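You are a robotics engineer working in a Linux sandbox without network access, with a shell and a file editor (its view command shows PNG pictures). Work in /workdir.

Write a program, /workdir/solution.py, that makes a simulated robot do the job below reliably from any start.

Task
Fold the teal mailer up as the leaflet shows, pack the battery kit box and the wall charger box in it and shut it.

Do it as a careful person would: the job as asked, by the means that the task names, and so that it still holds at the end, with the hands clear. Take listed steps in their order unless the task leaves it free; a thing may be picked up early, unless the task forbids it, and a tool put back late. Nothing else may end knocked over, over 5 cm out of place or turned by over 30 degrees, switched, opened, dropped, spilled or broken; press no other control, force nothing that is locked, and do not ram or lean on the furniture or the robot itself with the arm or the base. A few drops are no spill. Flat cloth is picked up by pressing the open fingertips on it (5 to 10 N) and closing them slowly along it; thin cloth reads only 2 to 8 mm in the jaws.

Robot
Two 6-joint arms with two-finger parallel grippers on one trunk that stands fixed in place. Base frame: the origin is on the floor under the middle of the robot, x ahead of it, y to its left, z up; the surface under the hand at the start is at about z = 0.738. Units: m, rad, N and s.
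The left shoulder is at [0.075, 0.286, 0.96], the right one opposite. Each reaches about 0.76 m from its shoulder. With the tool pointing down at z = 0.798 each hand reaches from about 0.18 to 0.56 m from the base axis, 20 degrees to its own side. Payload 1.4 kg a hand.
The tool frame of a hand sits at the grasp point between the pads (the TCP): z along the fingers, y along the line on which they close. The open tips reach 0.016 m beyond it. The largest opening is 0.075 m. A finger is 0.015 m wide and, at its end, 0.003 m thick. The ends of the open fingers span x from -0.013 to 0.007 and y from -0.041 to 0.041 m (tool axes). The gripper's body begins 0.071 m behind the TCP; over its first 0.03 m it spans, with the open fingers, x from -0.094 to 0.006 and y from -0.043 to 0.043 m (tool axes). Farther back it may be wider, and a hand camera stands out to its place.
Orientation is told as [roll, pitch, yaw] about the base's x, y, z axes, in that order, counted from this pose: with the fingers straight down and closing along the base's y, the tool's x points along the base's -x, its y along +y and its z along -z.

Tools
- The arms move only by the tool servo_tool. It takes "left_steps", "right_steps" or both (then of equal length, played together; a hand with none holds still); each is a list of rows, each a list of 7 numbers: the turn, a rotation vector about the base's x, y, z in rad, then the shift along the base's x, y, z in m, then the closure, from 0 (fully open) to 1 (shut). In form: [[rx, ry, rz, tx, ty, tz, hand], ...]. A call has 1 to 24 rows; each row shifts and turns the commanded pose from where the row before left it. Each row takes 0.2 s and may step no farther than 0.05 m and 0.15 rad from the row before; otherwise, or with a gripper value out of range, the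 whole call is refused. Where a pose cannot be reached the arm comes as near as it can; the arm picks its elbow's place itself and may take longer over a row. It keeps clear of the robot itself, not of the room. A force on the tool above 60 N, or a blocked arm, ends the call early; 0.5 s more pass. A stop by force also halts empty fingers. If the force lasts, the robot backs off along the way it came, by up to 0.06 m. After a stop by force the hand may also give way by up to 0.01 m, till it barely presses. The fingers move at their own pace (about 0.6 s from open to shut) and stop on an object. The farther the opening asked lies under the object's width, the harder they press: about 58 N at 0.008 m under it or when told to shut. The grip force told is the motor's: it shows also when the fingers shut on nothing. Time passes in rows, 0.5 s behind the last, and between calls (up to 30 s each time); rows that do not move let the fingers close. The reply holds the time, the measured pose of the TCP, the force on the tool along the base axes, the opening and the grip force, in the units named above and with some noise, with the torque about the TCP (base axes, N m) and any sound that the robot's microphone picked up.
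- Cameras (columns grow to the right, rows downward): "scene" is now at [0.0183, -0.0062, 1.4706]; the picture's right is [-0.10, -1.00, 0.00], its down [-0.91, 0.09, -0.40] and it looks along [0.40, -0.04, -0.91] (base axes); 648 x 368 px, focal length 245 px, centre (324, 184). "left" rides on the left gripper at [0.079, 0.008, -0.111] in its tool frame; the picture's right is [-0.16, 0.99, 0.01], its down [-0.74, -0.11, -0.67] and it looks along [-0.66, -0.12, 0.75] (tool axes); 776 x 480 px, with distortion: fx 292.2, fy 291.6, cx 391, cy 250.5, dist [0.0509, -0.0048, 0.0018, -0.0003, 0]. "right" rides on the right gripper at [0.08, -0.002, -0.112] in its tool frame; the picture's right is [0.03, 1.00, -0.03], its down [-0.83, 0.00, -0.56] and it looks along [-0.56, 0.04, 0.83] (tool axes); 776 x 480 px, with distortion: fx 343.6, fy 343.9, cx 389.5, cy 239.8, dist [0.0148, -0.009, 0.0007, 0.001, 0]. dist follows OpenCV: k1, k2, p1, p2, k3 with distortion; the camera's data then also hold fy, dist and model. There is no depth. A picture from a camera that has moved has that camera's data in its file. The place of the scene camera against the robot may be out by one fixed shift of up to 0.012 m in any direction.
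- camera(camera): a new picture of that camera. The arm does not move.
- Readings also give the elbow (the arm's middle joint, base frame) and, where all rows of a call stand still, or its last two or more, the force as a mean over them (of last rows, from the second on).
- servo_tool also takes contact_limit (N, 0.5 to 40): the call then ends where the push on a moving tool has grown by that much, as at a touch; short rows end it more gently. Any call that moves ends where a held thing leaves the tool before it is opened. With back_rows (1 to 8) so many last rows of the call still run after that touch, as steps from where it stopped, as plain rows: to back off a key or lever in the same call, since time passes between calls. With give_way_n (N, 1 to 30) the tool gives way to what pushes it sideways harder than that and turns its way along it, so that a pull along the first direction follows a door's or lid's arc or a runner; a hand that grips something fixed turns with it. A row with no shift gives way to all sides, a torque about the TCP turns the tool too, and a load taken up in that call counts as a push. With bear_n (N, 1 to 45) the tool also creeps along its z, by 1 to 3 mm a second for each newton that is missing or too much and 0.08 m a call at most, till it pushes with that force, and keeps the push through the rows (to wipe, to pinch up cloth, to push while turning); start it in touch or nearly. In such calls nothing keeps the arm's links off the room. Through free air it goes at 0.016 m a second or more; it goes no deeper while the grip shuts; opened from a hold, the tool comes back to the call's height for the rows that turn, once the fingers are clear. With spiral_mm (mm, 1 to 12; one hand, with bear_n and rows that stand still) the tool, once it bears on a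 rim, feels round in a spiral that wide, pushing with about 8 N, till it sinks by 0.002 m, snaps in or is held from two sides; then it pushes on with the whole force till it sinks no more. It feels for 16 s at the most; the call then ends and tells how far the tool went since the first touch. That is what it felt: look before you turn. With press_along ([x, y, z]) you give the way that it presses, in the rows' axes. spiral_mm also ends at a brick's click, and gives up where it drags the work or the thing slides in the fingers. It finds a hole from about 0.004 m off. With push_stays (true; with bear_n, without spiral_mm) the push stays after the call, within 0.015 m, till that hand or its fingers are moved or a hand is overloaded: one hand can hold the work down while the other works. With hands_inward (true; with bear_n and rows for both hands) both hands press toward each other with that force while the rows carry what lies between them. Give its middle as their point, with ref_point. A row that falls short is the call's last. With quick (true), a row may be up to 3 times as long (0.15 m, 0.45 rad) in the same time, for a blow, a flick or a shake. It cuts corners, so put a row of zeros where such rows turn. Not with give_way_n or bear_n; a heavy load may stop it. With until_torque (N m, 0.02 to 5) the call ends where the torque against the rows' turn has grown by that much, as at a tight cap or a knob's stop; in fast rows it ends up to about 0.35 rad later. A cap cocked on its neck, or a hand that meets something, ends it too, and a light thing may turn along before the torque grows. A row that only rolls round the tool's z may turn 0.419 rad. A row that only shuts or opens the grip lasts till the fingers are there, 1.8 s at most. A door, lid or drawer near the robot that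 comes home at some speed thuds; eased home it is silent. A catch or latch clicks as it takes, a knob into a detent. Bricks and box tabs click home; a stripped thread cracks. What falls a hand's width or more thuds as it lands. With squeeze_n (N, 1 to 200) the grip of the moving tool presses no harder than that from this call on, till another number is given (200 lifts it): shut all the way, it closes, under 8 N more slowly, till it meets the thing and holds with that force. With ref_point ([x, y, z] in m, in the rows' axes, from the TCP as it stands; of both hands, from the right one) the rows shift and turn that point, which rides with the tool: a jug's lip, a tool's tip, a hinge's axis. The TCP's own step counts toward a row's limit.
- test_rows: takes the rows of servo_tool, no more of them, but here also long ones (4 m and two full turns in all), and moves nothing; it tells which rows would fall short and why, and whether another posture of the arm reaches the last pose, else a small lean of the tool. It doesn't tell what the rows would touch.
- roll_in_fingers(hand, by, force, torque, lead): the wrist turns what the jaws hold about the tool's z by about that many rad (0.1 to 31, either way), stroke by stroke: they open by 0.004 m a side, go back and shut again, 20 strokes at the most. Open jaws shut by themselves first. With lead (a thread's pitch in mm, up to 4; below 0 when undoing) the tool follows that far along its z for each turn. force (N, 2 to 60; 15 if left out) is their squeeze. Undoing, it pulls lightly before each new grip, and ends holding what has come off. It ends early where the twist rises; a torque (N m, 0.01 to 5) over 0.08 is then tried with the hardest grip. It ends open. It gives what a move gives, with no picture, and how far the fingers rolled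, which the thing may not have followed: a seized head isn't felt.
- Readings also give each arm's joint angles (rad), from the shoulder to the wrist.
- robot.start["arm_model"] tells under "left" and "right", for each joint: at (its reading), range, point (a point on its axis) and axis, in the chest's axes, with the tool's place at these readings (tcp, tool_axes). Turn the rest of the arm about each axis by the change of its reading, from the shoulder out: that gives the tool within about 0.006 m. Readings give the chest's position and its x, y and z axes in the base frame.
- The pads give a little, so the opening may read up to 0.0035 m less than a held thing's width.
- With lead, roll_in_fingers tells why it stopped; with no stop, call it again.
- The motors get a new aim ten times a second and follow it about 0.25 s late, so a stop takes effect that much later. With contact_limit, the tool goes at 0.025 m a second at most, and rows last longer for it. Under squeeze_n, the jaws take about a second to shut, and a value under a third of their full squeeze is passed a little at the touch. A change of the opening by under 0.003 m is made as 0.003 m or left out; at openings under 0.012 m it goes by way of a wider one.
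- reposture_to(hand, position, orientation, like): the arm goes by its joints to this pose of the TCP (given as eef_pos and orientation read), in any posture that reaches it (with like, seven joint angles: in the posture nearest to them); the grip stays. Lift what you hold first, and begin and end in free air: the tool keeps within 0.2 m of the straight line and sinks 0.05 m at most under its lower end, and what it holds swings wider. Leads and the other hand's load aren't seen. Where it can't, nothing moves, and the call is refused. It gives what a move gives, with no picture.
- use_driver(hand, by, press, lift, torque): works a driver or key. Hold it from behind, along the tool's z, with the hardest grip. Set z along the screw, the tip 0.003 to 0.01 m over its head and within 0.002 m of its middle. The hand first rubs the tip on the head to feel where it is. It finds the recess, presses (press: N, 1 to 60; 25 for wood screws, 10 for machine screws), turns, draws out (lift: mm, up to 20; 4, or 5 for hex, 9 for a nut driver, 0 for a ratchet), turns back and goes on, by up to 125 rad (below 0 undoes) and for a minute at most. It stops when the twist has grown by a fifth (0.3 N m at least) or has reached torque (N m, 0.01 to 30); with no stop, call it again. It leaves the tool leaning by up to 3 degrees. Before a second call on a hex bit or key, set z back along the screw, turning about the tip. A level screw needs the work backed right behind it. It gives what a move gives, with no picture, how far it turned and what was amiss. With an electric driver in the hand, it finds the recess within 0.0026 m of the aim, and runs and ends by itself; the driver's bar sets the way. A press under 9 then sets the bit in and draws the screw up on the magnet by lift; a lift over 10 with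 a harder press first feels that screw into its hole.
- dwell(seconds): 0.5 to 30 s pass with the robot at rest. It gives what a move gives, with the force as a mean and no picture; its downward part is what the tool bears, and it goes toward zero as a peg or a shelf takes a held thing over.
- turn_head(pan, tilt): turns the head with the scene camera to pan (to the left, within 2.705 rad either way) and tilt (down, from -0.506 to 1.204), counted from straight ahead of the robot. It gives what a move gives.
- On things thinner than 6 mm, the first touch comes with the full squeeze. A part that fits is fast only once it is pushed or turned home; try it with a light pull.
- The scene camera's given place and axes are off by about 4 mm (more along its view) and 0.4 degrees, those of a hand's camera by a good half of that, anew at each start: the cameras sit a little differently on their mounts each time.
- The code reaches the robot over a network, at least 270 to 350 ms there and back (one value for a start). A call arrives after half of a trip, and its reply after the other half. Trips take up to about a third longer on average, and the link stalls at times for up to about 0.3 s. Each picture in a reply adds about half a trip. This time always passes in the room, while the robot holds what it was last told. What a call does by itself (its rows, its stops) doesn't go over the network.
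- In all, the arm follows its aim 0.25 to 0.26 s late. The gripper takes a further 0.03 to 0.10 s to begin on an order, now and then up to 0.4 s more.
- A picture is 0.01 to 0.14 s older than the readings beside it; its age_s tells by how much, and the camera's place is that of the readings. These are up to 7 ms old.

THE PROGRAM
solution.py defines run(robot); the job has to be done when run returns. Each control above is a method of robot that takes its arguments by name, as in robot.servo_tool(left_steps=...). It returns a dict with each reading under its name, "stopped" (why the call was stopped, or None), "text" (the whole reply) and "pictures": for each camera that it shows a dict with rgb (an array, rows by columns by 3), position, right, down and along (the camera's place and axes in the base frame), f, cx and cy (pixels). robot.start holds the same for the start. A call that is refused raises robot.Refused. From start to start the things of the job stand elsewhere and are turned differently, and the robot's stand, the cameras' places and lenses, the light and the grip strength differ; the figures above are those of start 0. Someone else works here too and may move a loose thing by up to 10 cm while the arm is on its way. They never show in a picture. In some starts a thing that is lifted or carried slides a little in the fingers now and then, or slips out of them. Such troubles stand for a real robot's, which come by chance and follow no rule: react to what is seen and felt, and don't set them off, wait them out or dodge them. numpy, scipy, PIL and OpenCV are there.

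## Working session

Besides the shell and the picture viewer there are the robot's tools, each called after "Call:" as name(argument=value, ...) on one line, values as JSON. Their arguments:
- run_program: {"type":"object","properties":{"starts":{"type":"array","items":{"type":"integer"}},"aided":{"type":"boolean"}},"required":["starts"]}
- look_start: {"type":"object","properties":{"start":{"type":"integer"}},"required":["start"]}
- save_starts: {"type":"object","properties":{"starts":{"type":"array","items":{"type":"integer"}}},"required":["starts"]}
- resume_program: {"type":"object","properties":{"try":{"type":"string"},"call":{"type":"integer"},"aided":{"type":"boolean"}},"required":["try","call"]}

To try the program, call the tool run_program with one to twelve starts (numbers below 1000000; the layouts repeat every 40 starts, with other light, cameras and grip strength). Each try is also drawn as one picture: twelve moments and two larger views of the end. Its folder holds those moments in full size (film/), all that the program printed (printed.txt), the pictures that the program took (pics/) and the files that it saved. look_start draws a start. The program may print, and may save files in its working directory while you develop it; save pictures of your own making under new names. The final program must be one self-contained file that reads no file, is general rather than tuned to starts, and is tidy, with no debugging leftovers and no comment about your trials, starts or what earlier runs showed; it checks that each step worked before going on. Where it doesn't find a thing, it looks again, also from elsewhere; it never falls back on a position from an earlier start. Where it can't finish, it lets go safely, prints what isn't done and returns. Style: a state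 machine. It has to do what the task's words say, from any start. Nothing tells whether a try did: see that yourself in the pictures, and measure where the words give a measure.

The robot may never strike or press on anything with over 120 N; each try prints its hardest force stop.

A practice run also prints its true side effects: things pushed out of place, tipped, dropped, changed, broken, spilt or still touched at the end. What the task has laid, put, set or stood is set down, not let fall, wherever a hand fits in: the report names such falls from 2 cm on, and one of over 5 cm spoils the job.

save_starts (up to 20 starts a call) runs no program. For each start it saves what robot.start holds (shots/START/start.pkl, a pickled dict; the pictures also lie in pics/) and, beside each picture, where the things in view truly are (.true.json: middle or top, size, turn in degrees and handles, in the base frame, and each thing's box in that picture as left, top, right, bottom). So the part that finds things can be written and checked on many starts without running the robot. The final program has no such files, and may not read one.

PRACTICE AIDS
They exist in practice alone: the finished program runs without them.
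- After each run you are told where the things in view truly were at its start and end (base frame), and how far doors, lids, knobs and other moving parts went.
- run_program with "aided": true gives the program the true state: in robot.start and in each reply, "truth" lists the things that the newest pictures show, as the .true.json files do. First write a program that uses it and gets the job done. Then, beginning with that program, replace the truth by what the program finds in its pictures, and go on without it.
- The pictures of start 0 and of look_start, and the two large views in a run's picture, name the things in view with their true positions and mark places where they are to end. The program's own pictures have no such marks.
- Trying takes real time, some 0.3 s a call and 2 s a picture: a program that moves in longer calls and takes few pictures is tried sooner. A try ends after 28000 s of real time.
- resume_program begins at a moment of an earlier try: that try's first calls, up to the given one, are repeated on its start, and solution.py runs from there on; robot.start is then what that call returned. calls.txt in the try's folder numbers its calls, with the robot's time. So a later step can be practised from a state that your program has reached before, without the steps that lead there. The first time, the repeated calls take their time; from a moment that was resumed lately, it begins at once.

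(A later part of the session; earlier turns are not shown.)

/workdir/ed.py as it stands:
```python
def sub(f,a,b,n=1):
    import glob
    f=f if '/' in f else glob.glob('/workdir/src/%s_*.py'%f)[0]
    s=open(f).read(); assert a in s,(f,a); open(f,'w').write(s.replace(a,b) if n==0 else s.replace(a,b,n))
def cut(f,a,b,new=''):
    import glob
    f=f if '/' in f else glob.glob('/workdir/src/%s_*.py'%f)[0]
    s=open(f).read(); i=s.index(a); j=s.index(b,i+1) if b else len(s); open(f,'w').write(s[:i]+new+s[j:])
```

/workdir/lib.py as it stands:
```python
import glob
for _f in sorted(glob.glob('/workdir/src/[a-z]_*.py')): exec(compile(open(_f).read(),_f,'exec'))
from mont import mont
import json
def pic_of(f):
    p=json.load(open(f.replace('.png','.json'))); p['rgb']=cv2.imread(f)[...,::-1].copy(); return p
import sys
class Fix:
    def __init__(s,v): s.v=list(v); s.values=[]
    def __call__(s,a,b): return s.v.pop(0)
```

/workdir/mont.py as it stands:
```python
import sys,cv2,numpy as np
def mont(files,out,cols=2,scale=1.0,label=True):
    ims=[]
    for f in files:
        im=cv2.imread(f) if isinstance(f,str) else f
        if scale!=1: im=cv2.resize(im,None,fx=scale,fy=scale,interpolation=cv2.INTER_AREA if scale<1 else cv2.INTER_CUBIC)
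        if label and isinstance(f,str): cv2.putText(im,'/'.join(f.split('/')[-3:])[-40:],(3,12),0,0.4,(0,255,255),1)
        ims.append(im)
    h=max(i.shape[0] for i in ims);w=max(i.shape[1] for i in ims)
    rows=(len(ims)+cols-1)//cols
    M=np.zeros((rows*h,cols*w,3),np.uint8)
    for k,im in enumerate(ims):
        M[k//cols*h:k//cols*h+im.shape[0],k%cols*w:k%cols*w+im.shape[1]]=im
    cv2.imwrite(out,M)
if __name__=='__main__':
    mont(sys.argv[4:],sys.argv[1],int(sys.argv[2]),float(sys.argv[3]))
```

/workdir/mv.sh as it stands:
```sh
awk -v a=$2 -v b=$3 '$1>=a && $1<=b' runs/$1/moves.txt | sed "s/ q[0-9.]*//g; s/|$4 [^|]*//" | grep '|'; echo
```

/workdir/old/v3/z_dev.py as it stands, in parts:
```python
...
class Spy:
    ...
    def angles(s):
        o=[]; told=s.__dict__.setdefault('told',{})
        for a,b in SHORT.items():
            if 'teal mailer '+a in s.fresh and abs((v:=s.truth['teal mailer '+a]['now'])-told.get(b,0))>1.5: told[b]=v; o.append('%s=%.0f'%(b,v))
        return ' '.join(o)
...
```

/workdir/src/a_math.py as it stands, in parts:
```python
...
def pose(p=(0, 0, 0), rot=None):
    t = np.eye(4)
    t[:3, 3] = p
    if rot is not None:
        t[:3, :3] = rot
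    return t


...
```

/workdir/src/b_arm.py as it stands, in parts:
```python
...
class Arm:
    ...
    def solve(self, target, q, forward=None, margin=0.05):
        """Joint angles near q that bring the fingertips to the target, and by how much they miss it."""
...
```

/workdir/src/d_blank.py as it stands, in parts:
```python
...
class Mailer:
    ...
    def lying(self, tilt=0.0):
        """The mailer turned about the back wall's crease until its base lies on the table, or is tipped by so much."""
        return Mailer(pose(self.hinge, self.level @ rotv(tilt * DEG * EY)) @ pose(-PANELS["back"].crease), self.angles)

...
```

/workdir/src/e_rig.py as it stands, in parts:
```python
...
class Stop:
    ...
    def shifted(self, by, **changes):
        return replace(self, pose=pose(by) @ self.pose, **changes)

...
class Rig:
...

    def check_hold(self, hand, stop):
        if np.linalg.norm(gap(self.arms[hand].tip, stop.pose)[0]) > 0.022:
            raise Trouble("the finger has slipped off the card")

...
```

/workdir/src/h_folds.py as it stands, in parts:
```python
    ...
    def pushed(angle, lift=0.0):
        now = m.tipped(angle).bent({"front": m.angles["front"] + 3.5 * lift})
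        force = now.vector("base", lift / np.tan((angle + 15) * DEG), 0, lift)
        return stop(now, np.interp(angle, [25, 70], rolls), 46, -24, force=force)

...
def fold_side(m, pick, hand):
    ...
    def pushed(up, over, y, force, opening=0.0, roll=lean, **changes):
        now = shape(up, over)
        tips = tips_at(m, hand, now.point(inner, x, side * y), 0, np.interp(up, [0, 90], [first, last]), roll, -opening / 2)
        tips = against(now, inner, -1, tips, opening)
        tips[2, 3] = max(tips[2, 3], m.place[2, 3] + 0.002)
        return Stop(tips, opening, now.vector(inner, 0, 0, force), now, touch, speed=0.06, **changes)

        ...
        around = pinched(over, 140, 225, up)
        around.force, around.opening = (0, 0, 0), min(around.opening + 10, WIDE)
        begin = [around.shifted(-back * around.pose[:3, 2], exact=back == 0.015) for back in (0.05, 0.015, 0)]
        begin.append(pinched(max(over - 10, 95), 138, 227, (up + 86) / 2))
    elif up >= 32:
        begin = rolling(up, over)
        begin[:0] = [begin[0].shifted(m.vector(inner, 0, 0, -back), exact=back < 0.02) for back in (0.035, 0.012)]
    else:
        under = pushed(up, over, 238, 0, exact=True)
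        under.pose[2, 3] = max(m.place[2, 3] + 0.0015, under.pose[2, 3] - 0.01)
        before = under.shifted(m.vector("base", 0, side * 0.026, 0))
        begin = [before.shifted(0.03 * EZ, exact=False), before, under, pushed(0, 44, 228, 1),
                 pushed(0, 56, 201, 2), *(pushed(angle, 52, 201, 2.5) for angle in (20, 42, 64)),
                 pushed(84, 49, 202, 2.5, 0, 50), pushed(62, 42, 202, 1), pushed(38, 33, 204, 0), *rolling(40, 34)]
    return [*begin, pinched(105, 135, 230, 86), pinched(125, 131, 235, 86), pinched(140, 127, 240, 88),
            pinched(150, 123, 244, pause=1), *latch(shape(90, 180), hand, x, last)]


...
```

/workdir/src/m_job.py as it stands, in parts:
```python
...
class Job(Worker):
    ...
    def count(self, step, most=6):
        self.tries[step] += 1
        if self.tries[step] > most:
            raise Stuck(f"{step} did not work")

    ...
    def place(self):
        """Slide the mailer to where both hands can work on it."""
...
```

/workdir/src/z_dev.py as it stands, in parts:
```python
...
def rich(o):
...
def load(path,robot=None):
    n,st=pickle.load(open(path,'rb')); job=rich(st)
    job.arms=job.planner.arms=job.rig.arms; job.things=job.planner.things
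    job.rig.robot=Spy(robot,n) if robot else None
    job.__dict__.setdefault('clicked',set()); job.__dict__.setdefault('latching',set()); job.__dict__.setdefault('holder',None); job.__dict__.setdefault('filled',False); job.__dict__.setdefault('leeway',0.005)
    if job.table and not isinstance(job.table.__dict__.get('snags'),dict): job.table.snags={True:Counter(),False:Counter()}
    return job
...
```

Call:
resume_program(try="144_start34", call=600, aided=true)

```text
start 34: the program ran to its end; ended at 1375 s after 4 calls; force stops 0; side effects: post box is still touched; post box left inner is still touched; picture: runs/156_start34/film.png
truly, at the start (base frame, m): teal mailer middle [0.373, 0.251, 0.736], turned -83.0 degrees; battery kit box middle [0.383, -0.093, 0.743], turned -13.0 degrees; teal mailer inside top [0.377, 0.252, 0.737], turned -83.0 degrees; wall charger box middle [0.579, -0.03, 0.746], turned 41.0 degrees; teal mailer front wall middle [0.273, 0.24, 0.736], turned to 0.0 degrees (shut 90.0, open 0.0); teal mailer right front ear middle [0.289, 0.106, 0.736], turned to -0.0 degrees (shut 90.0, open 0.0); teal mailer right outer wall middle [0.389, 0.109, 0.736], turned to 0.0 degrees (shut 90.0, open 0.0); teal mailer back wall middle [0.473, 0.263, 0.736], turned to -0.0 degrees (shut 90.0, open 0.0); teal mailer left front ear middle [0.258, 0.374, 0.736], turned to -0.0 degrees (shut 90.0, open 0.0); lens ring middle [0.479, -0.393, 0.75], turned -85.0 degrees; teal mailer left outer wall middle [0.356, 0.394, 0.736], turned to 0.0 degrees (shut 90.0, open 0.0); lens ring middle [0.475, -0.344, 0.75], turned -85.0 degrees; teal mailer right wall top middle [0.394, 0.072, 0.736], turned to 0.0 degrees (shut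 90.0, open 0.0); camera module middle [0.47, -0.284, 0.752], turned -85.0 degrees; teal mailer right back ear middle [0.488, 0.129, 0.736], turned to 0.0 degrees (shut 90.0, open 0.0); teal mailer left wall top middle [0.352, 0.431, 0.736], turned to 0.0 degrees (shut 90.0, open 0.0)
truly, at the end (base frame, m): teal mailer middle [0.413, 0.168, 0.736], turned -91.0 degrees; teal mailer inside top [0.417, 0.168, 0.737], turned -91.0 degrees; wall charger box middle [0.394, -0.404, 0.746], turned -90.0 degrees; teal mailer left inner wall middle [0.415, 0.279, 0.804], turned to 68.6 degrees (shut 90.0, open 0.0); teal mailer left wall top middle [0.415, 0.314, 0.797], turned to 48.6 degrees (shut 90.0, open 0.0); teal mailer left back ear middle [0.453, 0.274, 0.771], turned to 87.4 degrees (shut 90.0, open 0.0); teal mailer left outer wall middle [0.415, 0.295, 0.765], turned to 56.2 degrees (shut 90.0, open 0.0); teal mailer left front ear middle [0.376, 0.273, 0.771], turned to 90.8 degrees (shut 90.0, open 0.0); teal mailer front wall middle [0.344, 0.169, 0.77], turned to 85.7 degrees (shut 90.0, open 0.0); teal mailer right front ear middle [0.372, 0.061, 0.771], turned to 84.7 degrees (shut 90.0, open 0.0); teal mailer left lid wing middle [0.49, 0.29, 0.871], turned to 1.3 degrees (shut 90.0, open 0.0); teal mailer right back ear middle [0.45, 0.058, 0.771], turned to 82.6 degrees (shut 90.0, open 0.0); teal mailer back wall middle [0.482, 0.167, 0.77], turned to 86.2 degrees (shut 90.0, open 0.0); teal mailer right outer wall middle [0.411, 0.025, 0.736], turned to 0.5 degrees (shut 90.0, open 0.0); teal mailer lid middle [0.488, 0.167, 0.869], turned to 0.3 degrees (shut 90.0, open 0.0); teal mailer right wall top middle [0.41, -0.013, 0.736], turned to 1.4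 degrees (shut 90.0, open 0.0)
truly, parts that move: teal mailer front wall turns from 90 (shut) to 0 (open) degrees: 0 at the start, 0 to 85.7 on the way, 85.7 at the end; teal mailer right front ear turns from 90 (shut) to 0 (open) degrees: -0 at the start, -0 to 84.8 on the way, 84.7 at the end; teal mailer right outer wall turns from 90 (shut) to 0 (open) degrees: 0 at the start, 0 to 0.5 on the way, 0.5 at the end; teal mailer back wall turns from 90 (shut) to 0 (open) degrees: -0 at the start, -0 to 86.2 on the way, 86.2 at the end; teal mailer left front ear turns from 90 (shut) to 0 (open) degrees: -0 at the start, -0 to 91.1 on the way, 90.8 at the end; teal mailer left outer wall turns from 90 (shut) to 0 (open) degrees: 0 at the start, 0 to 90.5 on the way, 56.2 at the end; teal mailer right wall top turns from 90 (shut) to 0 (open) degrees: 0 at the start, 0 to 1.5 on the way, 1.4 at the end; teal mailer right back ear turns from 90 (shut) to 0 (open) degrees: 0 at the start, 0 to 82.6 on the way, 82.6 at the end
left [ -9.6 -40.6   5.1] tool F [ -4.4   0.1 -24.9] M [-0.19  0.29  0.01] M about palm [-0.2  -0.17  0.01]
right [  9.9 -24.4  39.9] tool F [ -6.4   1.5 -25.7] M [-0.1  -0.14 -0.03] M about palm [-0.21 -0.75 -0.04]
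{'left inner wall': 68.6, 'left wall top': 48.6, 'left back ear': 87.5, 'left outer wall': 56.3, 'left front ear': 90.9, 'front wall': 85.6, 'right front ear': 84.7, 'right back ear': 82.6, 'back wall': 86.1}
```

Call:
resume_program(try="144_start34", call=672, aided=true)

```text
start 34: the program ran to its end; ended at 1538 s after 4 calls; force stops 1, the hardest at 62 N; side effects: post box is still touched; picture: runs/157_start34/film.png
truly, at the start (base frame, m): teal mailer middle [0.373, 0.251, 0.736], turned -83.0 degrees; battery kit box middle [0.383, -0.093, 0.743], turned -13.0 degrees; teal mailer inside top [0.377, 0.252, 0.737], turned -83.0 degrees; wall charger box middle [0.579, -0.03, 0.746], turned 41.0 degrees; teal mailer front wall middle [0.273, 0.24, 0.736], turned to 0.0 degrees (shut 90.0, open 0.0); teal mailer right front ear middle [0.289, 0.106, 0.736], turned to -0.0 degrees (shut 90.0, open 0.0); teal mailer right outer wall middle [0.389, 0.109, 0.736], turned to 0.0 degrees (shut 90.0, open 0.0); teal mailer back wall middle [0.473, 0.263, 0.736], turned to -0.0 degrees (shut 90.0, open 0.0); teal mailer left front ear middle [0.258, 0.374, 0.736], turned to -0.0 degrees (shut 90.0, open 0.0); lens ring middle [0.479, -0.393, 0.75], turned -85.0 degrees; teal mailer left outer wall middle [0.356, 0.394, 0.736], turned to 0.0 degrees (shut 90.0, open 0.0); lens ring middle [0.475, -0.344, 0.75], turned -85.0 degrees; teal mailer right wall top middle [0.394, 0.072, 0.736], turned to 0.0 degrees (shut 90.0, open 0.0); camera module middle [0.47, -0.284, 0.752], turned -85.0 degrees; teal mailer right back ear middle [0.488, 0.129, 0.736], turned to 0.0 degrees (shut 90.0, open 0.0); teal mailer left wall top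 middle [0.352, 0.431, 0.736], turned to 0.0 degrees (shut 90.0, open 0.0)
truly, at the end (base frame, m): teal mailer middle [0.413, 0.168, 0.736], turned -91.0 degrees; battery kit box middle [0.374, -0.286, 0.743], turned -91.0 degrees; teal mailer inside top [0.417, 0.168, 0.737], turned -91.0 degrees; wall charger box middle [0.394, -0.404, 0.746], turned -90.0 degrees; teal mailer right inner wall middle [0.41, -0.048, 0.749], turned to 19.6 degrees (shut 90.0, open 0.0); teal mailer front wall middle [0.346, 0.169, 0.77], turned to 89.0 degrees (shut 90.0, open 0.0); teal mailer left front ear middle [0.378, 0.274, 0.77], turned to 89.6 degrees (shut 90.0, open 0.0); teal mailer left inner wall middle [0.415, 0.27, 0.771], turned to 92.3 degrees (shut 90.0, open 0.0); teal mailer left outer wall middle [0.415, 0.277, 0.771], turned to 89.6 degrees (shut 90.0, open 0.0); teal mailer right wall top middle [0.411, -0.013, 0.736], turned to 1.4 degrees (shut 90.0, open 0.0); teal mailer left wall top middle [0.415, 0.273, 0.805], turned to 87.1 degrees (shut 90.0, open 0.0); teal mailer back wall middle [0.479, 0.167, 0.77], turned to 91.0 degrees (shut 90.0, open 0.0); teal mailer right outer wall middle [0.411, 0.025, 0.736], turned to 0.5 degrees (shut 90.0, open 0.0); teal mailer right back ear middle [0.448, 0.059, 0.768], turned to 82.5 degrees (shut 90.0, open 0.0); teal mailer right front ear middle [0.375, 0.061, 0.77], turned to 84.7 degrees (shut 90.0, open 0.0); teal mailer lid middle [0.479, 0.167, 0.87], turned to -1.0 degrees (shut 90.0, open 0.0)
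truly, parts that move: teal mailer front wall turns from 90 (shut) to 0 (open) degrees: 0 at the start, 0 to 89 on the way, 89 at the end; teal mailer right front ear turns from 90 (shut) to 0 (open) degrees: -0 at the start, -0 to 84.7 on the way, 84.7 at the end; teal mailer right outer wall turns from 90 (shut) to 0 (open) degrees: 0 at the start, 0 to 0.5 on the way, 0.5 at the end; teal mailer back wall turns from 90 (shut) to 0 (open) degrees: -0 at the start, -0 to 91.7 on the way, 91 at the end; teal mailer left front ear turns from 90 (shut) to 0 (open) degrees: -0 at the start, -0 to 92.2 on the way, 89.6 at the end; teal mailer left outer wall turns from 90 (shut) to 0 (open) degrees: 0 at the start, 0 to 90.6 on the way, 89.6 at the end; teal mailer right wall top turns from 90 (shut) to 0 (open) degrees: 0 at the start, 0 to 1.4 on the way, 1.4 at the end; teal mailer right back ear turns from 90 (shut) to 0 (open) degrees: 0 at the start, 0 to 82.6 on the way, 82.5 at the end
left [ -8.5 -26.2  -4.3] tool F [ -8.6  -3.1 -18.5] M [0.02 0.05 0.03] M about palm [ 0.24 -0.67  0.05]
right [ 48.  -12.2 -16. ] tool F [ -0.1   2.7 -11.9] M [-0.04  0.02  0.01] M about palm [-0.23 -0.05 -0.01]
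{'right inner wall': 19.6, 'front wall': 89.0, 'left front ear': 89.6, 'left inner wall': 92.3, 'left outer wall': 89.6, 'left wall top': 87.1, 'left back ear': 89.6, 'back wall': 91.0, 'right back ear': 82.5, 'right front ear': 84.7}
```

```bash
cd /workdir && cat runs/15[67]*/printed.txt; python3 mont.py tmp/m.png 3 0.8 $(ls runs/156*/pics/*.png | tail -3) $(ls runs/157*/pics/*.png | tail -3)
```

```text
left [ -9.6 -40.6   5.1] tool F [ -4.4   0.1 -24.9] M [-0.19  0.29  0.01] M about palm [-0.2  -0.17  0.01]
right [  9.9 -24.4  39.9] tool F [ -6.4   1.5 -25.7] M [-0.1  -0.14 -0.03] M about palm [-0.21 -0.75 -0.04]
{'left inner wall': 68.6, 'left wall top': 48.6, 'left back ear': 87.5, 'left outer wall': 56.3, 'left front ear': 90.9, 'front wall': 85.6, 'right front ear': 84.7, 'right back ear': 82.6, 'back wall': 86.1}
left [ -8.5 -26.2  -4.3] tool F [ -8.6  -3.1 -18.5] M [0.02 0.05 0.03] M about palm [ 0.24 -0.67  0.05]
right [ 48.  -12.2 -16. ] tool F [ -0.1   2.7 -11.9] M [-0.04  0.02  0.01] M about palm [-0.23 -0.05 -0.01]
{'right inner wall': 19.6, 'front wall': 89.0, 'left front ear': 89.6, 'left inner wall': 92.3, 'left outer wall': 89.6, 'left wall top': 87.1, 'left back ear': 89.6, 'back wall': 91.0, 'right back ear': 82.5, 'right front ear': 84.7}
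```

View /workdir/tmp/m.png

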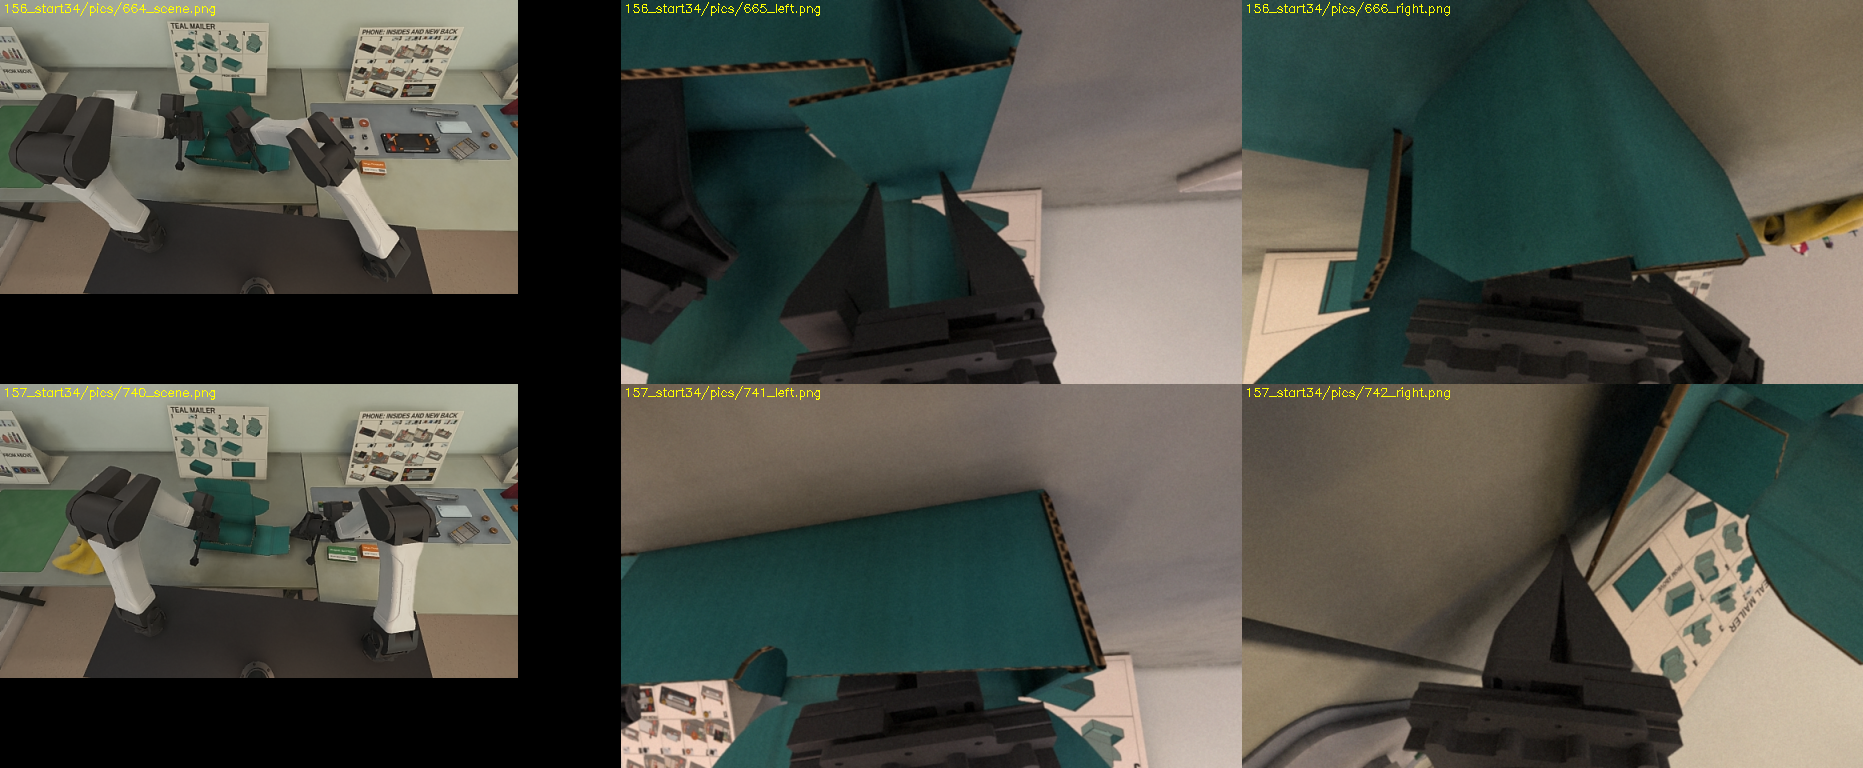

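```bash
cd /workdir && python3 - <<'E'
from ed import *
sub('e','''    def check_hold(self''','''    def skim(self, hand, stop):
        """Ease the fingertips off the table if they have met it sooner than reckoned."""
        arm = self.arms[hand]
        rise = gap(arm.goal, arm.tip)[0][2]
        if rise > 0.0035:
            arm.trim += arm.solve(pose(rise * EZ) @ arm.goal, arm.goal_q)[0] - arm.goal_q

    def check_hold(self''')
sub('h','''        under = pushed(up, over, 238, 0, exact=True)
''','''        under = pushed(up, over, 238, 0)
''')
sub('h','''        begin = [before.shifted(0.03 * EZ, exact=False), before, under, pushed(0, 44, 228, 1),
                 pushed(0, 56, 201, 2), *(pushed(angle, 52, 201, 2.5) for angle in (20, 42, 64)),
''','''        begin = [before.shifted(0.03 * EZ), before.shifted(0.011 * EZ, exact=True), replace(before, then="skim"), under,
                 pushed(0, 44, 228, 1), pushed(0, 56, 201, 2), *(pushed(angle, 52, 201, 2.5) for angle in (20, 42, 64)),
''')
E
grep -h '^cal' runs/144*/log.txt | cut -c1-60 | tr '\n' ' '; echo; sh mv.sh 144_start34 227 290 x;  sh mv.sh 144_start34 325 334 x; sh mv.sh 144_start34 351 365 l; sh mv.sh 144_start34 407 427 l; sed -n '/def slide_mailer/,/def reach_carton/p' src/m_job.py
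```

```text
cal [0.2 0.4 0.2 0.3 0.4 0.4 0.3 0.3] [0.3 0.3 0.3 0.2 0.2 0 cal [0.3 0.5 0.4 0.4 0.6 0.5 0.3 0.3] [0.4 0.2 0.3 0.3 0.2 0 cal [0.2 0.4 0.3 0.4 0.4 0.5 0.4 0.2] [1.2 0.7 1.2 1.3 0.7 0 cal [0.3 0.3 0.3 0.5 0.3 0.6 0.4 0.3 0.5 0.4 0.3 0.3 0.4 0.3 cal [0.2 0.3 0.2 0.3 0.4 0.3 0.5 0.4] [0.2 0.3 0.3 0.5 0.4 0 cal [0.4 0.4 0.2 0.4 0.3 0.4 0.5 0.3] [1.  0.3 0.6 0.5 0.4 0 cal [0.5 0.3 0.3 0.4 0.4 0.4 0.5 0.3 0.1 0.4 0.4 0.5 0.2 0.2 cal [0.8 0.4 0.4 0.4 0.4 0.5 0.3 0.3] [0.2 0.3 0.2 0.2 0.3 0 cal [1.1 0.3 0.6 0.5 0.5 0.8 0.3 0.2 0.5 0.6 0.5 0.4 0.7 0.4 cal [0.3 0.2 0.3 0.2 0.3 0.3 0.4 0.4] [0.6 0.5 0.4 4.3 0.5 0 cal [0.5 0.3 0.4 0.3 0.4 0.5 0.3 0.3 0.3 0.4 0.4 0.2 0.3 0.3 cal [0.3 0.3 0.2 0.3 0.3 0.5 0.5 0.4] [0.3 0.3 0.4 0.3 0.4 0 
231 |r -111,-43,57 e-0.5,-0.0,1.7 F0,-0,2 p0,0,0 w50.1
233 |r -102,-40,52 e8.8,2.7,5.5 F2,2,-0 p0,0,0 w2.2
234 |r -66,19,51 e1.1,-3.9,3.9 F-3,-5,2 p0,0,0 w2.2
235 |r -65,20,51 e2.2,-3.0,4.7 F-3,-4,1 p2,1,0 w2.2
236 |r -57,27,58 e10.9,3.4,11.5 F-2,-4,1 p3,2,0 w2.2
237 |r -66,19,78 e2.0,-4.7,-2.1 F-0,-0,-2 p0,0,0 w49.8
242 |r -147,-71,185 e0.6,0.6,-1.2 F0,-0,-2 p0,0,0 w56.3
256 |l 1,-0,1 e-4.9,-0.5,-3.5 F-0,-0,19 p0,0,-18 w0.0
257 |l 19,-4,63 e9.0,-4.1,5.4 F-0,-0,-2 p0,0,0 w0.0
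265 |r 7,15,13 e2.0,-0.7,8.9 F-1,-2,24 p0,0,-18 w0.0
266 |r 12,15,55 e2.3,-1.6,-4.7 F-0,-0,-0 p0,0,0 w0.0
273 |r 6,5,13 e1.4,-0.8,8.8 F-0,-3,24 p0,0,-18 w0.0
274 |r 12,2,57 e1.7,-3.2,-3.1 F0,1,-1 p0,0,0 w0.0
282 |r -108,-44,62 e-0.5,-1.7,2.6 F1,-0,2 p0,0,0 w50.1
285 |r -104,-42,49 e3.9,1.1,2.7 F1,1,-1 p0,0,0 w2.5
286 |r -88,-47,43 e-1.9,1.4,-4.1 F0,2,0 p0,0,0 w2.5
287 |r -86,-47,43 e-0.1,1.3,-3.8 F1,4,0 p1,-0,0 w2.5
288 |r -85,-52,78 e0.9,-3.1,-5.8 F-1,-0,-2 p0,0,0 w50.1

329 |r -108,-44,61 e-0.5,-0.9,1.8 F0,-1,2 p0,0,0 w50.1
332 |r -102,-42,51 e5.6,0.3,4.7 F-0,-1,-1 p0,0,0 w2.5
333 |r -83,-44,46 e-3.2,-0.5,-0.6 F-3,-3,1 p0,0,0 w2.5
334 |r -77,-44,48 e2.5,0.0,1.4 F-3,-4,2 p2,0,0 w2.5

358 |r 3,-93,53 e-6.6,-10.8,16.0 F4,-4,10 p-2,0,-5 w0.0
359 |r 1,-93,51 e-8.8,-10.5,13.2 F2,-5,10 p-3,0,-7 w0.0
360 |r 0,-93,49 e-10.0,-10.6,11.0 F3,-3,10 p-4,0,-8 w0.0
361 |r -3,-93,44 e-12.7,-10.6,6.4 F2,-4,11 p-5,0,-9 w0.0
362 |r 118,-186,117 e4.9,-1.7,4.0 F-4,-0,1 p0,0,0 w0.0

413 |r -55,35,48 e-0.8,0.0,-0.1 F-8,-5,1 p5,0,-2 w0.0
414 |r -41,37,45 e-0.2,1.6,3.3 F-8,-5,3 p5,-0,-3 w0.0
415 |r -41,36,45 e0.5,1.4,2.9 F-7,-2,3 p5,-0,-4 w0.0
416 |r -39,37,44 e2.3,1.4,2.0 F-7,-1,5 p6,-0,-4 w0.0
417 |r -34,35,39 e-3.1,0.3,6.4 F-9,-7,9 p5,0,-6 w0.0
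418 |r -31,35,36 e0.0,-0.2,3.5 F-7,-3,9 p6,0,-8 w0.0
419 |r -29,35,34 e1.4,-0.3,1.7 F-9,-4,9 p7,0,-8 w0.0
420 |r -28,34,33 e-1.5,-0.3,6.8 F-8,-4,12 p5,-0,-9 w0.0
421 |r -27,35,33 e-0.2,-0.1,6.2 F-9,-4,14 p6,-0,-11 w0.0
422 |r -26,35,33 e0.7,0.1,5.7 F-10,-5,16 p7,-0,-13 w0.0
423 |r -25,35,32 e1.9,-0.0,4.5 F-8,0,16 p8,-0,-14 w0.0
424 |r -22,35,27 e4.8,0.0,-0.3 F-9,-2,15 p9,-0,-15 w0.0
425 |r -102,33,76 e-0.5,-1.5,-4.3 F0,-1,-2 p0,0,0 w0.0

    def slide_mailer(self, spot):
        m = self.mailer.lying()
        move = spot - spot_of(m)
        way = sliding_way(m, self.table, spot_of(m) + move / max(1, abs(move[2]) / (50 * DEG)))
        if m.angles["lid"] > 25 and self.filled:
            holds = [dict.fromkeys(HANDS, hold_rim)]
        elif any(map(m.latched, HANDS)):
            holds = [{hand: hold_wall} for hand in filter(m.latched, HANDS)]
        elif m.angles["front"] > 25:
            holds = [{hand: hold_front} for hand in HANDS]
        else:
            holds = [dict.fromkeys(HANDS, partial(hold_corner, diagonal)) for diagonal in (1, -1)]
        paths = self.begin(*({hand: partial(drag, hold, way) for hand, hold in choice.items()} for choice in holds))
        self.passed += way
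        self.rig.move(parts(paths, 1, 2))
        self.rig.settle([path.hand for path in paths], 0.002, 2)
        self.rig.move(parts(paths, 2, 4))
        self.rig.slide(parts(paths, 4, -4))
        self.rig.move(parts(paths, -4, None))
        self.observe(way[-1])

    def reach_carton(self, hand, name, motion):
```

```bash
cd /workdir && sed -n '236,242p;287,293p;335,341p' runs/144_start34/calls.txt | tr '\n' ';'; echo; sh mv.sh 144_start34 289 295 x; sh mv.sh 144_start34 335 342 x; grep '^cal' runs/144_start34/log.txt runs/144_start67/log.txt; sed -n '/    def calibrate/,/    def [a-z_]*(self/p' src/b_arm.py; sed -n '/    def take/,/    def [a-z_]*(self/p' src/b_arm.py
```

```text
236 527.0 s servo_tool;237 530.8 s servo_tool;238 532.9 s servo_tool;239 534.5 s servo_tool;240 536.0 s servo_tool;241 537.5 s servo_tool;242 540.0 s servo_tool;287 622.9 s servo_tool;288 626.8 s servo_tool;289 628.6 s servo_tool;290 630.2 s servo_tool;291 631.7 s servo_tool;292 633.2 s servo_tool;293 635.6 s servo_tool;335 727.1 s servo_tool;336 729.0 s servo_tool;337 730.5 s servo_tool;338 732.0 s servo_tool;339 733.5 s servo_tool;340 735.9 s servo_tool;341 736.3 s camera;
293 |r -144,-68,184 e0.3,1.1,-3.5 F0,0,-2 p0,0,0 w56.0

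335 |r -79,-46,78 e0.8,-2.4,-5.9 F1,-0,-2 p0,0,0 w50.4
340 |r -144,-68,184 e1.3,0.1,-2.9 F0,1,-1 p0,0,0 w56.0

runs/144_start34/log.txt:cal [0.2 0.4 0.3 0.4 0.4 0.5 0.4 0.2] [1.2 0.7 1.2 1.3 0.7 0.4 0.8 0.3]
runs/144_start34/log.txt:cal [0.3 0.3 0.3 0.5 0.3 0.6 0.4 0.3 0.5 0.4 0.3 0.3 0.4 0.3 0.4 0.2] [1.6 0.6 1.2 1.3 0.7 0.3 0.8 0.4 1.2 0.8 0.9 2.2 0.8 0.4 0.6 0.4]
runs/144_start67/log.txt:cal [0.3 0.3 0.2 0.3 0.3 0.5 0.5 0.4] [0.3 0.3 0.4 0.3 0.4 0.4 0.5 0.3]
    def calibrate(self, camera, cov):
        """Fit the arm's errors to the poses of its camera that this picture and the earlier ones gave."""
        whiten = np.linalg.inv(np.linalg.cholesky(cov + np.diag(np.repeat([0.0007, 0.0018], 3) ** 2)))
        self.sightings.append((self.q, self.way, self.load(self.q), camera, whiten))

        def misfit(errors):
            out = []
            for q, way, load, seen, whiten in self.sightings:
                d = inv(seen) @ self.true_camera(q, way, errors, load)
                out.append(whiten @ np.r_[d[:3, 3], logr(d[:3, :3])])
            return np.array(out)

        for k in range(5):
            now = misfit(self.errors)
            trust = np.repeat(1 / np.sqrt(1 + (now ** 2).mean(1) / (4 if k > 1 else 1e4)), 6)
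            slopes = [(misfit(self.errors + 1e-3 * step) - now).ravel() / 1e-3 for step in np.diag(ERROR_SPREAD)]
            rows = np.vstack([np.array(slopes).T * trust[:, None], np.eye(len(ERROR_MEAN))])
            wanted = np.r_[-now.ravel() * trust, (ERROR_MEAN - self.errors) / ERROR_SPREAD]
            self.errors = self.errors + ERROR_SPREAD * np.linalg.lstsq(rows, wanted, rcond=None)[0]
        return np.sqrt((misfit(self.errors) ** 2).mean(1))

    def take(self, reply):
        rough = np.array(reply[self.hand + "_joint angles"])[JOINTS]
        tcp, jac = self.jacobian(rough)
        shift, turn = gap(tcp, read_pose(reply, self.hand))
        weight = np.r_[np.full(3, 1 / 0.0001), np.full(3, 1 / 0.0005)]
        rows = np.vstack([jac * weight[:, None], np.eye(6) / 0.001])
        self.q = rough + np.linalg.lstsq(rows, np.r_[np.r_[shift, turn] * weight, np.zeros(6)], rcond=None)[0]
        self.force = np.array(reply.get(self.hand + "_mean force", reply[self.hand + "_force"]))
        self.width = reply[self.hand + "_width"]

    def chain(self, q):
```

```bash
cd /workdir && cat > tmp/a.py <<'E'
from lib import *
import re
for d in sorted(glob.glob('runs/14[14]*')):
    L=open(d+'/log.txt').read()
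    for mm in re.finditer(r'(\d+) PLAN drag ([lr]\[\d+,-?\d+,\d\d\])\s.*?\n (\d+) saw',L,re.S):
        if mm[2][2:4]=='-3': continue
        n=int(mm[3]); st=rich(pickle.load(open(d+'/sight_%04d.pkl'%n,'rb')))['states']
        nxt=[f for f in sorted(glob.glob(d+'/ck_*')) if int(f[-9:-5])>=n][0]; got=load(nxt).mailer.lying()
        goal=st[-2]; f=lambda m:'%s/%.0f'%(fm(m.place[:2,3]),m.heading/DEG)
        print(d[5:].replace('_start','.'),mm[1],mm[2],'F%.0f B%.0f'%(goal.angles['front'],goal.angles['back']),f(st[0]),'->',f(goal),'err',fm((got.place-goal.place)[:2,3]),'%.0f'%((got.heading-goal.heading)/DEG))
E
python3 - < tmp/a.py
```

```text
141.14 238 r[45,12,65] F40 B23 392,93/-29 -> 395,40/-16 err 8,-9 -5
141.14 253 r[45,15,62] F41 B23 403,31/-21 -> 395,40/-16 err 3,2 -3
141.14 278 r[45,15,62] F43 B43 400,41/-19 -> 425,160/-0 err 12,1 -1
141.14 291 r[45,15,62] F43 B38 437,161/-1 -> 415,160/4 err 3,5 1
141.14 339 r[45,15,62] F45 B80 462,170/23 -> 425,160/-0 err 8,2 1
141.14 387 r[45,15,62] F47 B81 478,164/19 -> 425,160/-0 err 8,3 1
141.14 417 r[45,15,62] F48 B78 481,165/20 -> 425,160/-0 err 4,2 1
141.14 466 r[45,15,62] F49 B81 477,160/19 -> 425,160/-0 err 4,3 1
141.14 494 r[45,15,62] F50 B78 477,163/19 -> 425,160/-0 err 8,1 0
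141.14 522 r[45,15,62] F52 B77 479,167/19 -> 425,160/-0 err 5,-0 1
141.17 346 r[45,15,81] F81 B81 441,128/9 -> 425,85/-4 err 4,0 0
141.17 410 l[45,15,84] F84 B83 433,86/-3 -> 425,70/-4 err 3,1 0
141.17 440 l[45,15,83] F83 B62 426,74/-3 -> 425,100/-4 err 3,1 0
141.21 171 l[45,15,62] F38 B24 420,102/7 -> 425,70/-0 err 0,3 1
141.21 258 l[45,15,86] F86 B83 444,76/7 -> 425,70/-0 err 4,-1 0
141.24 233 r[45,15,62] F40 B25 403,116/4 -> 425,70/-0 err -0,5 1
141.27 140 l[47,1,71] F38 B25 363,143/29 -> 385,130/-0 err -20,15 29
141.27 153 r[49,13,65] F36 B25 365,145/29 -> 385,115/-0 err -4,1 -0
141.27 180 r[45,15,63] F41 B45 384,116/0 -> 425,85/-0 err 9,3 0
141.27 235 l[45,15,82] F82 B82 445,87/4 -> 425,85/-0 err 2,-0 -0
141.27 285 l[45,15,83] F83 B82 446,84/5 -> 425,85/-0 err 2,0 -0
141.29 207 r[45,15,62] F39 B24 406,87/14 -> 425,85/-0 err 2,2 1
141.29 288 l[45,15,62] F50 B78 456,83/-14 -> 425,70/-0 err 8,-3 -0
141.29 335 l[45,15,62] F53 B79 465,63/-14 -> 425,70/-0 err 3,-2 -1
141.29 367 l[45,15,83] F83 B77 451,67/7 -> 425,70/-0 err 5,-0 0
141.31 211 r[45,15,62] F37 B25 406,154/5 -> 425,100/-0 err -2,3 0
141.8 163 r[45,15,62] F37 B26 455,77/3 -> 425,115/-0 err 1,2 1
144.34 227 r[45,15,62] F38 B25 383,115/5 -> 425,175/-0 err -20,3 -2
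144.34 278 r[45,15,62] F43 B24 405,178/-2 -> 425,175/-0 err -27,1 0
144.34 325 r[45,15,62] F43 B44 397,176/0 -> 425,175/-0 err -19,2 0
144.34 369 r[45,15,62] F43 B84 406,177/0 -> 425,175/-0 err -5,-3 -0
144.36 179 l[45,15,62] F38 B24 418,96/13 -> 425,55/-0 err 7,7 2
144.36 205 l[45,15,62] F41 B43 433,62/2 -> 425,55/-0 err 2,2 1
144.38 219 r[45,15,62] F38 B25 385,-20/4 -> 405,55/4 err -6,-3 -1
144.38 245 r[45,15,62] F43 B43 399,52/3 -> 425,70/-0 err 9,-3 -1
144.38 506 l[45,15,84] F84 B85 450,61/-7 -> 425,70/-0 err 3,-3 -1
144.54 205 l[46,22,68] F41 B24 382,77/-34 -> 405,25/-20 err -1,-1 -1
144.54 232 r[45,15,62] F43 B43 404,24/-21 -> 425,160/-0 err 4,-3 -1
144.54 248 r[45,15,62] F44 B36 429,157/-1 -> 405,145/4 err 2,-0 -0
144.54 280 r[45,15,62] F44 B80 407,145/4 -> 425,160/-0 err 5,-3 1
144.57 376 r[45,15,82] F82 B83 439,149/-1 -> 425,100/-4 err 1,-0 0
144.57 408 l[45,15,83] F83 B81 437,99/-5 -> 425,100/-4 err 4,-0 0
144.67 144 l[36,-3,75] F40 B23 370,152/24 -> 405,160/-4 err -35,-7 28
144.67 158 l[32,5,77] F40 B24 370,153/24 -> 405,160/-4 err -33,-6 28
144.67 173 l[31,0,72] F40 B24 372,154/24 -> 405,160/-4 err -32,-6 28
144.67 186 r[54,16,73] F40 B24 373,154/24 -> 405,160/-4 err -4,4 0
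144.67 212 r[45,15,62] F43 B43 402,163/-4 -> 425,100/-0 err -0,6 1
```

```bash
cd /workdir && sh mv.sh 144_start67 144 156 x; sh mv.sh 144_start67 186 198 x; sh mv.sh 141_start27 140 151 x; cat > tmp/a.py <<'E'
from lib import *
import re
for d in sorted(glob.glob('runs/14[14]*')):
    z={'l':[],'r':[]}
    for l in open(d+'/moves.txt'):
        if l.count('|')==1:
            h,pos,e,F,p,w=l.split('|')[1].split()[:6]
            if p in('p0,0,-18','p0,0,-28'): z[h].append((p[-2:],int(pos.split(',')[2])))
    job=ck(d[5:],400)
    print(d[5:].replace('_start','.'),*['%s %s fit%.1f'%(h,[int(np.median([b for a,b in z[h] if a==k] or [99])) for k in('18','28')],np.mean(job.arms[H].fit)) for h,H in zip('lr',HANDS)])
job=ck('144_start34',400); np.set_printoptions(precision=1)
for h in HANDS: e=(job.arms[h].errors-ERROR_MEAN)/ERROR_SPREAD; print(h,*[e[s] for s in (ZERO,BASE,SAG,LENGTH,PLAY,MOUNT)])
E
python3 - < tmp/a.py
```

```text
148 |l -113,39,56 e-1.7,2.6,-0.0 F-0,0,0 p0,0,0 w49.7
150 |l -111,33,52 e0.6,-3.3,1.2 F-1,-0,-2 p0,0,0 w0.0
151 |l -45,76,52 e0.6,-1.4,1.1 F0,-2,-0 p0,0,0 w0.0
152 |l -44,73,82 e2.0,-3.9,1.0 F-0,-0,-2 p0,0,0 w50.1

190 |r -114,-55,55 e-2.7,-3.0,-1.2 F1,-1,0 p0,0,0 w49.7
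192 |r -103,-48,59 e8.0,3.5,8.3 F0,0,-0 p0,0,0 w2.3
193 |r -81,4,58 e9.6,5.2,7.8 F-1,-1,2 p0,0,0 w2.3
194 |r -88,-1,84 e3.4,-0.1,2.6 F-1,-0,-2 p0,0,0 w50.4

144 |l -112,48,55 e-0.8,1.3,-0.1 F1,1,1 p0,0,0 w49.6
145 |l -112,45,50 e-0.5,-1.7,0.7 F-0,0,-1 p0,0,0 w0.0
146 |l -63,72,50 e-0.8,0.0,0.3 F-0,-1,-2 p0,0,0 w0.0
147 |l -62,71,80 e0.3,-1.3,0.3 F-1,-0,-2 p0,0,0 w49.6

141.14 l [4, 2] fit0.5 r [99, 1] fit0.4
141.17 l [3, 1] fit0.4 r [7, 3] fit0.9
141.21 l [3, 1] fit0.4 r [7, 3] fit0.4
141.24 l [3, 1] fit0.3 r [6, 2] fit0.3
141.27 l [4, 1] fit0.3 r [1, -2] fit0.3
141.29 l [6, 3] fit0.3 r [4, 1] fit0.3
141.31 l [4, 2] fit0.4 r [4, 0] fit0.4
141.8 l [3, 0] fit0.3 r [5, 0] fit0.3
144.32 l [3, 2] fit0.3 r [1, -3] fit0.3
144.33 l [3, 0] fit0.4 r [5, 1] fit0.3
144.34 l [1, -1] fit0.4 r [14, 13] fit0.9
144.36 l [5, 3] fit0.3 r [6, 3] fit0.3
144.38 l [2, -1] fit0.3 r [5, 3] fit0.5
144.54 l [3, 1] fit0.5 r [4, 1] fit0.5
144.57 l [5, 3] fit0.4 r [3, -1] fit0.7
144.67 l [1, -1] fit0.4 r [3, -1] fit0.3
left [ 0.1 -0.6  0.5  1.1  0.2 -0.1] [ 1.9  0.3 -0.8 -0.2 -0.2 -0.1] [ 0.  -0.4  0.2  0.5  0.2  0.1] [-0.4 -0.   0.1] [-1.   0.4  0.7  1.  -0.2  0.7] [ 1.  -1.2  0.4 -0.6  0.1 -0.3]
right [-0.3 -0.6  1.3 -2.1 -1.2  0.8] [-0.4  0.2  0.4 -0.4 -0.7 -0.2] [-0.  -0.1  1.2 -1.1  0.5  0.1] [ 0.9 -1.1  0.4] [-0.5  0.1 -0.2  1.1 -0.7  0. ] [ 0.6 -0.7  1.2 -1.8  0.   0.1]
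```

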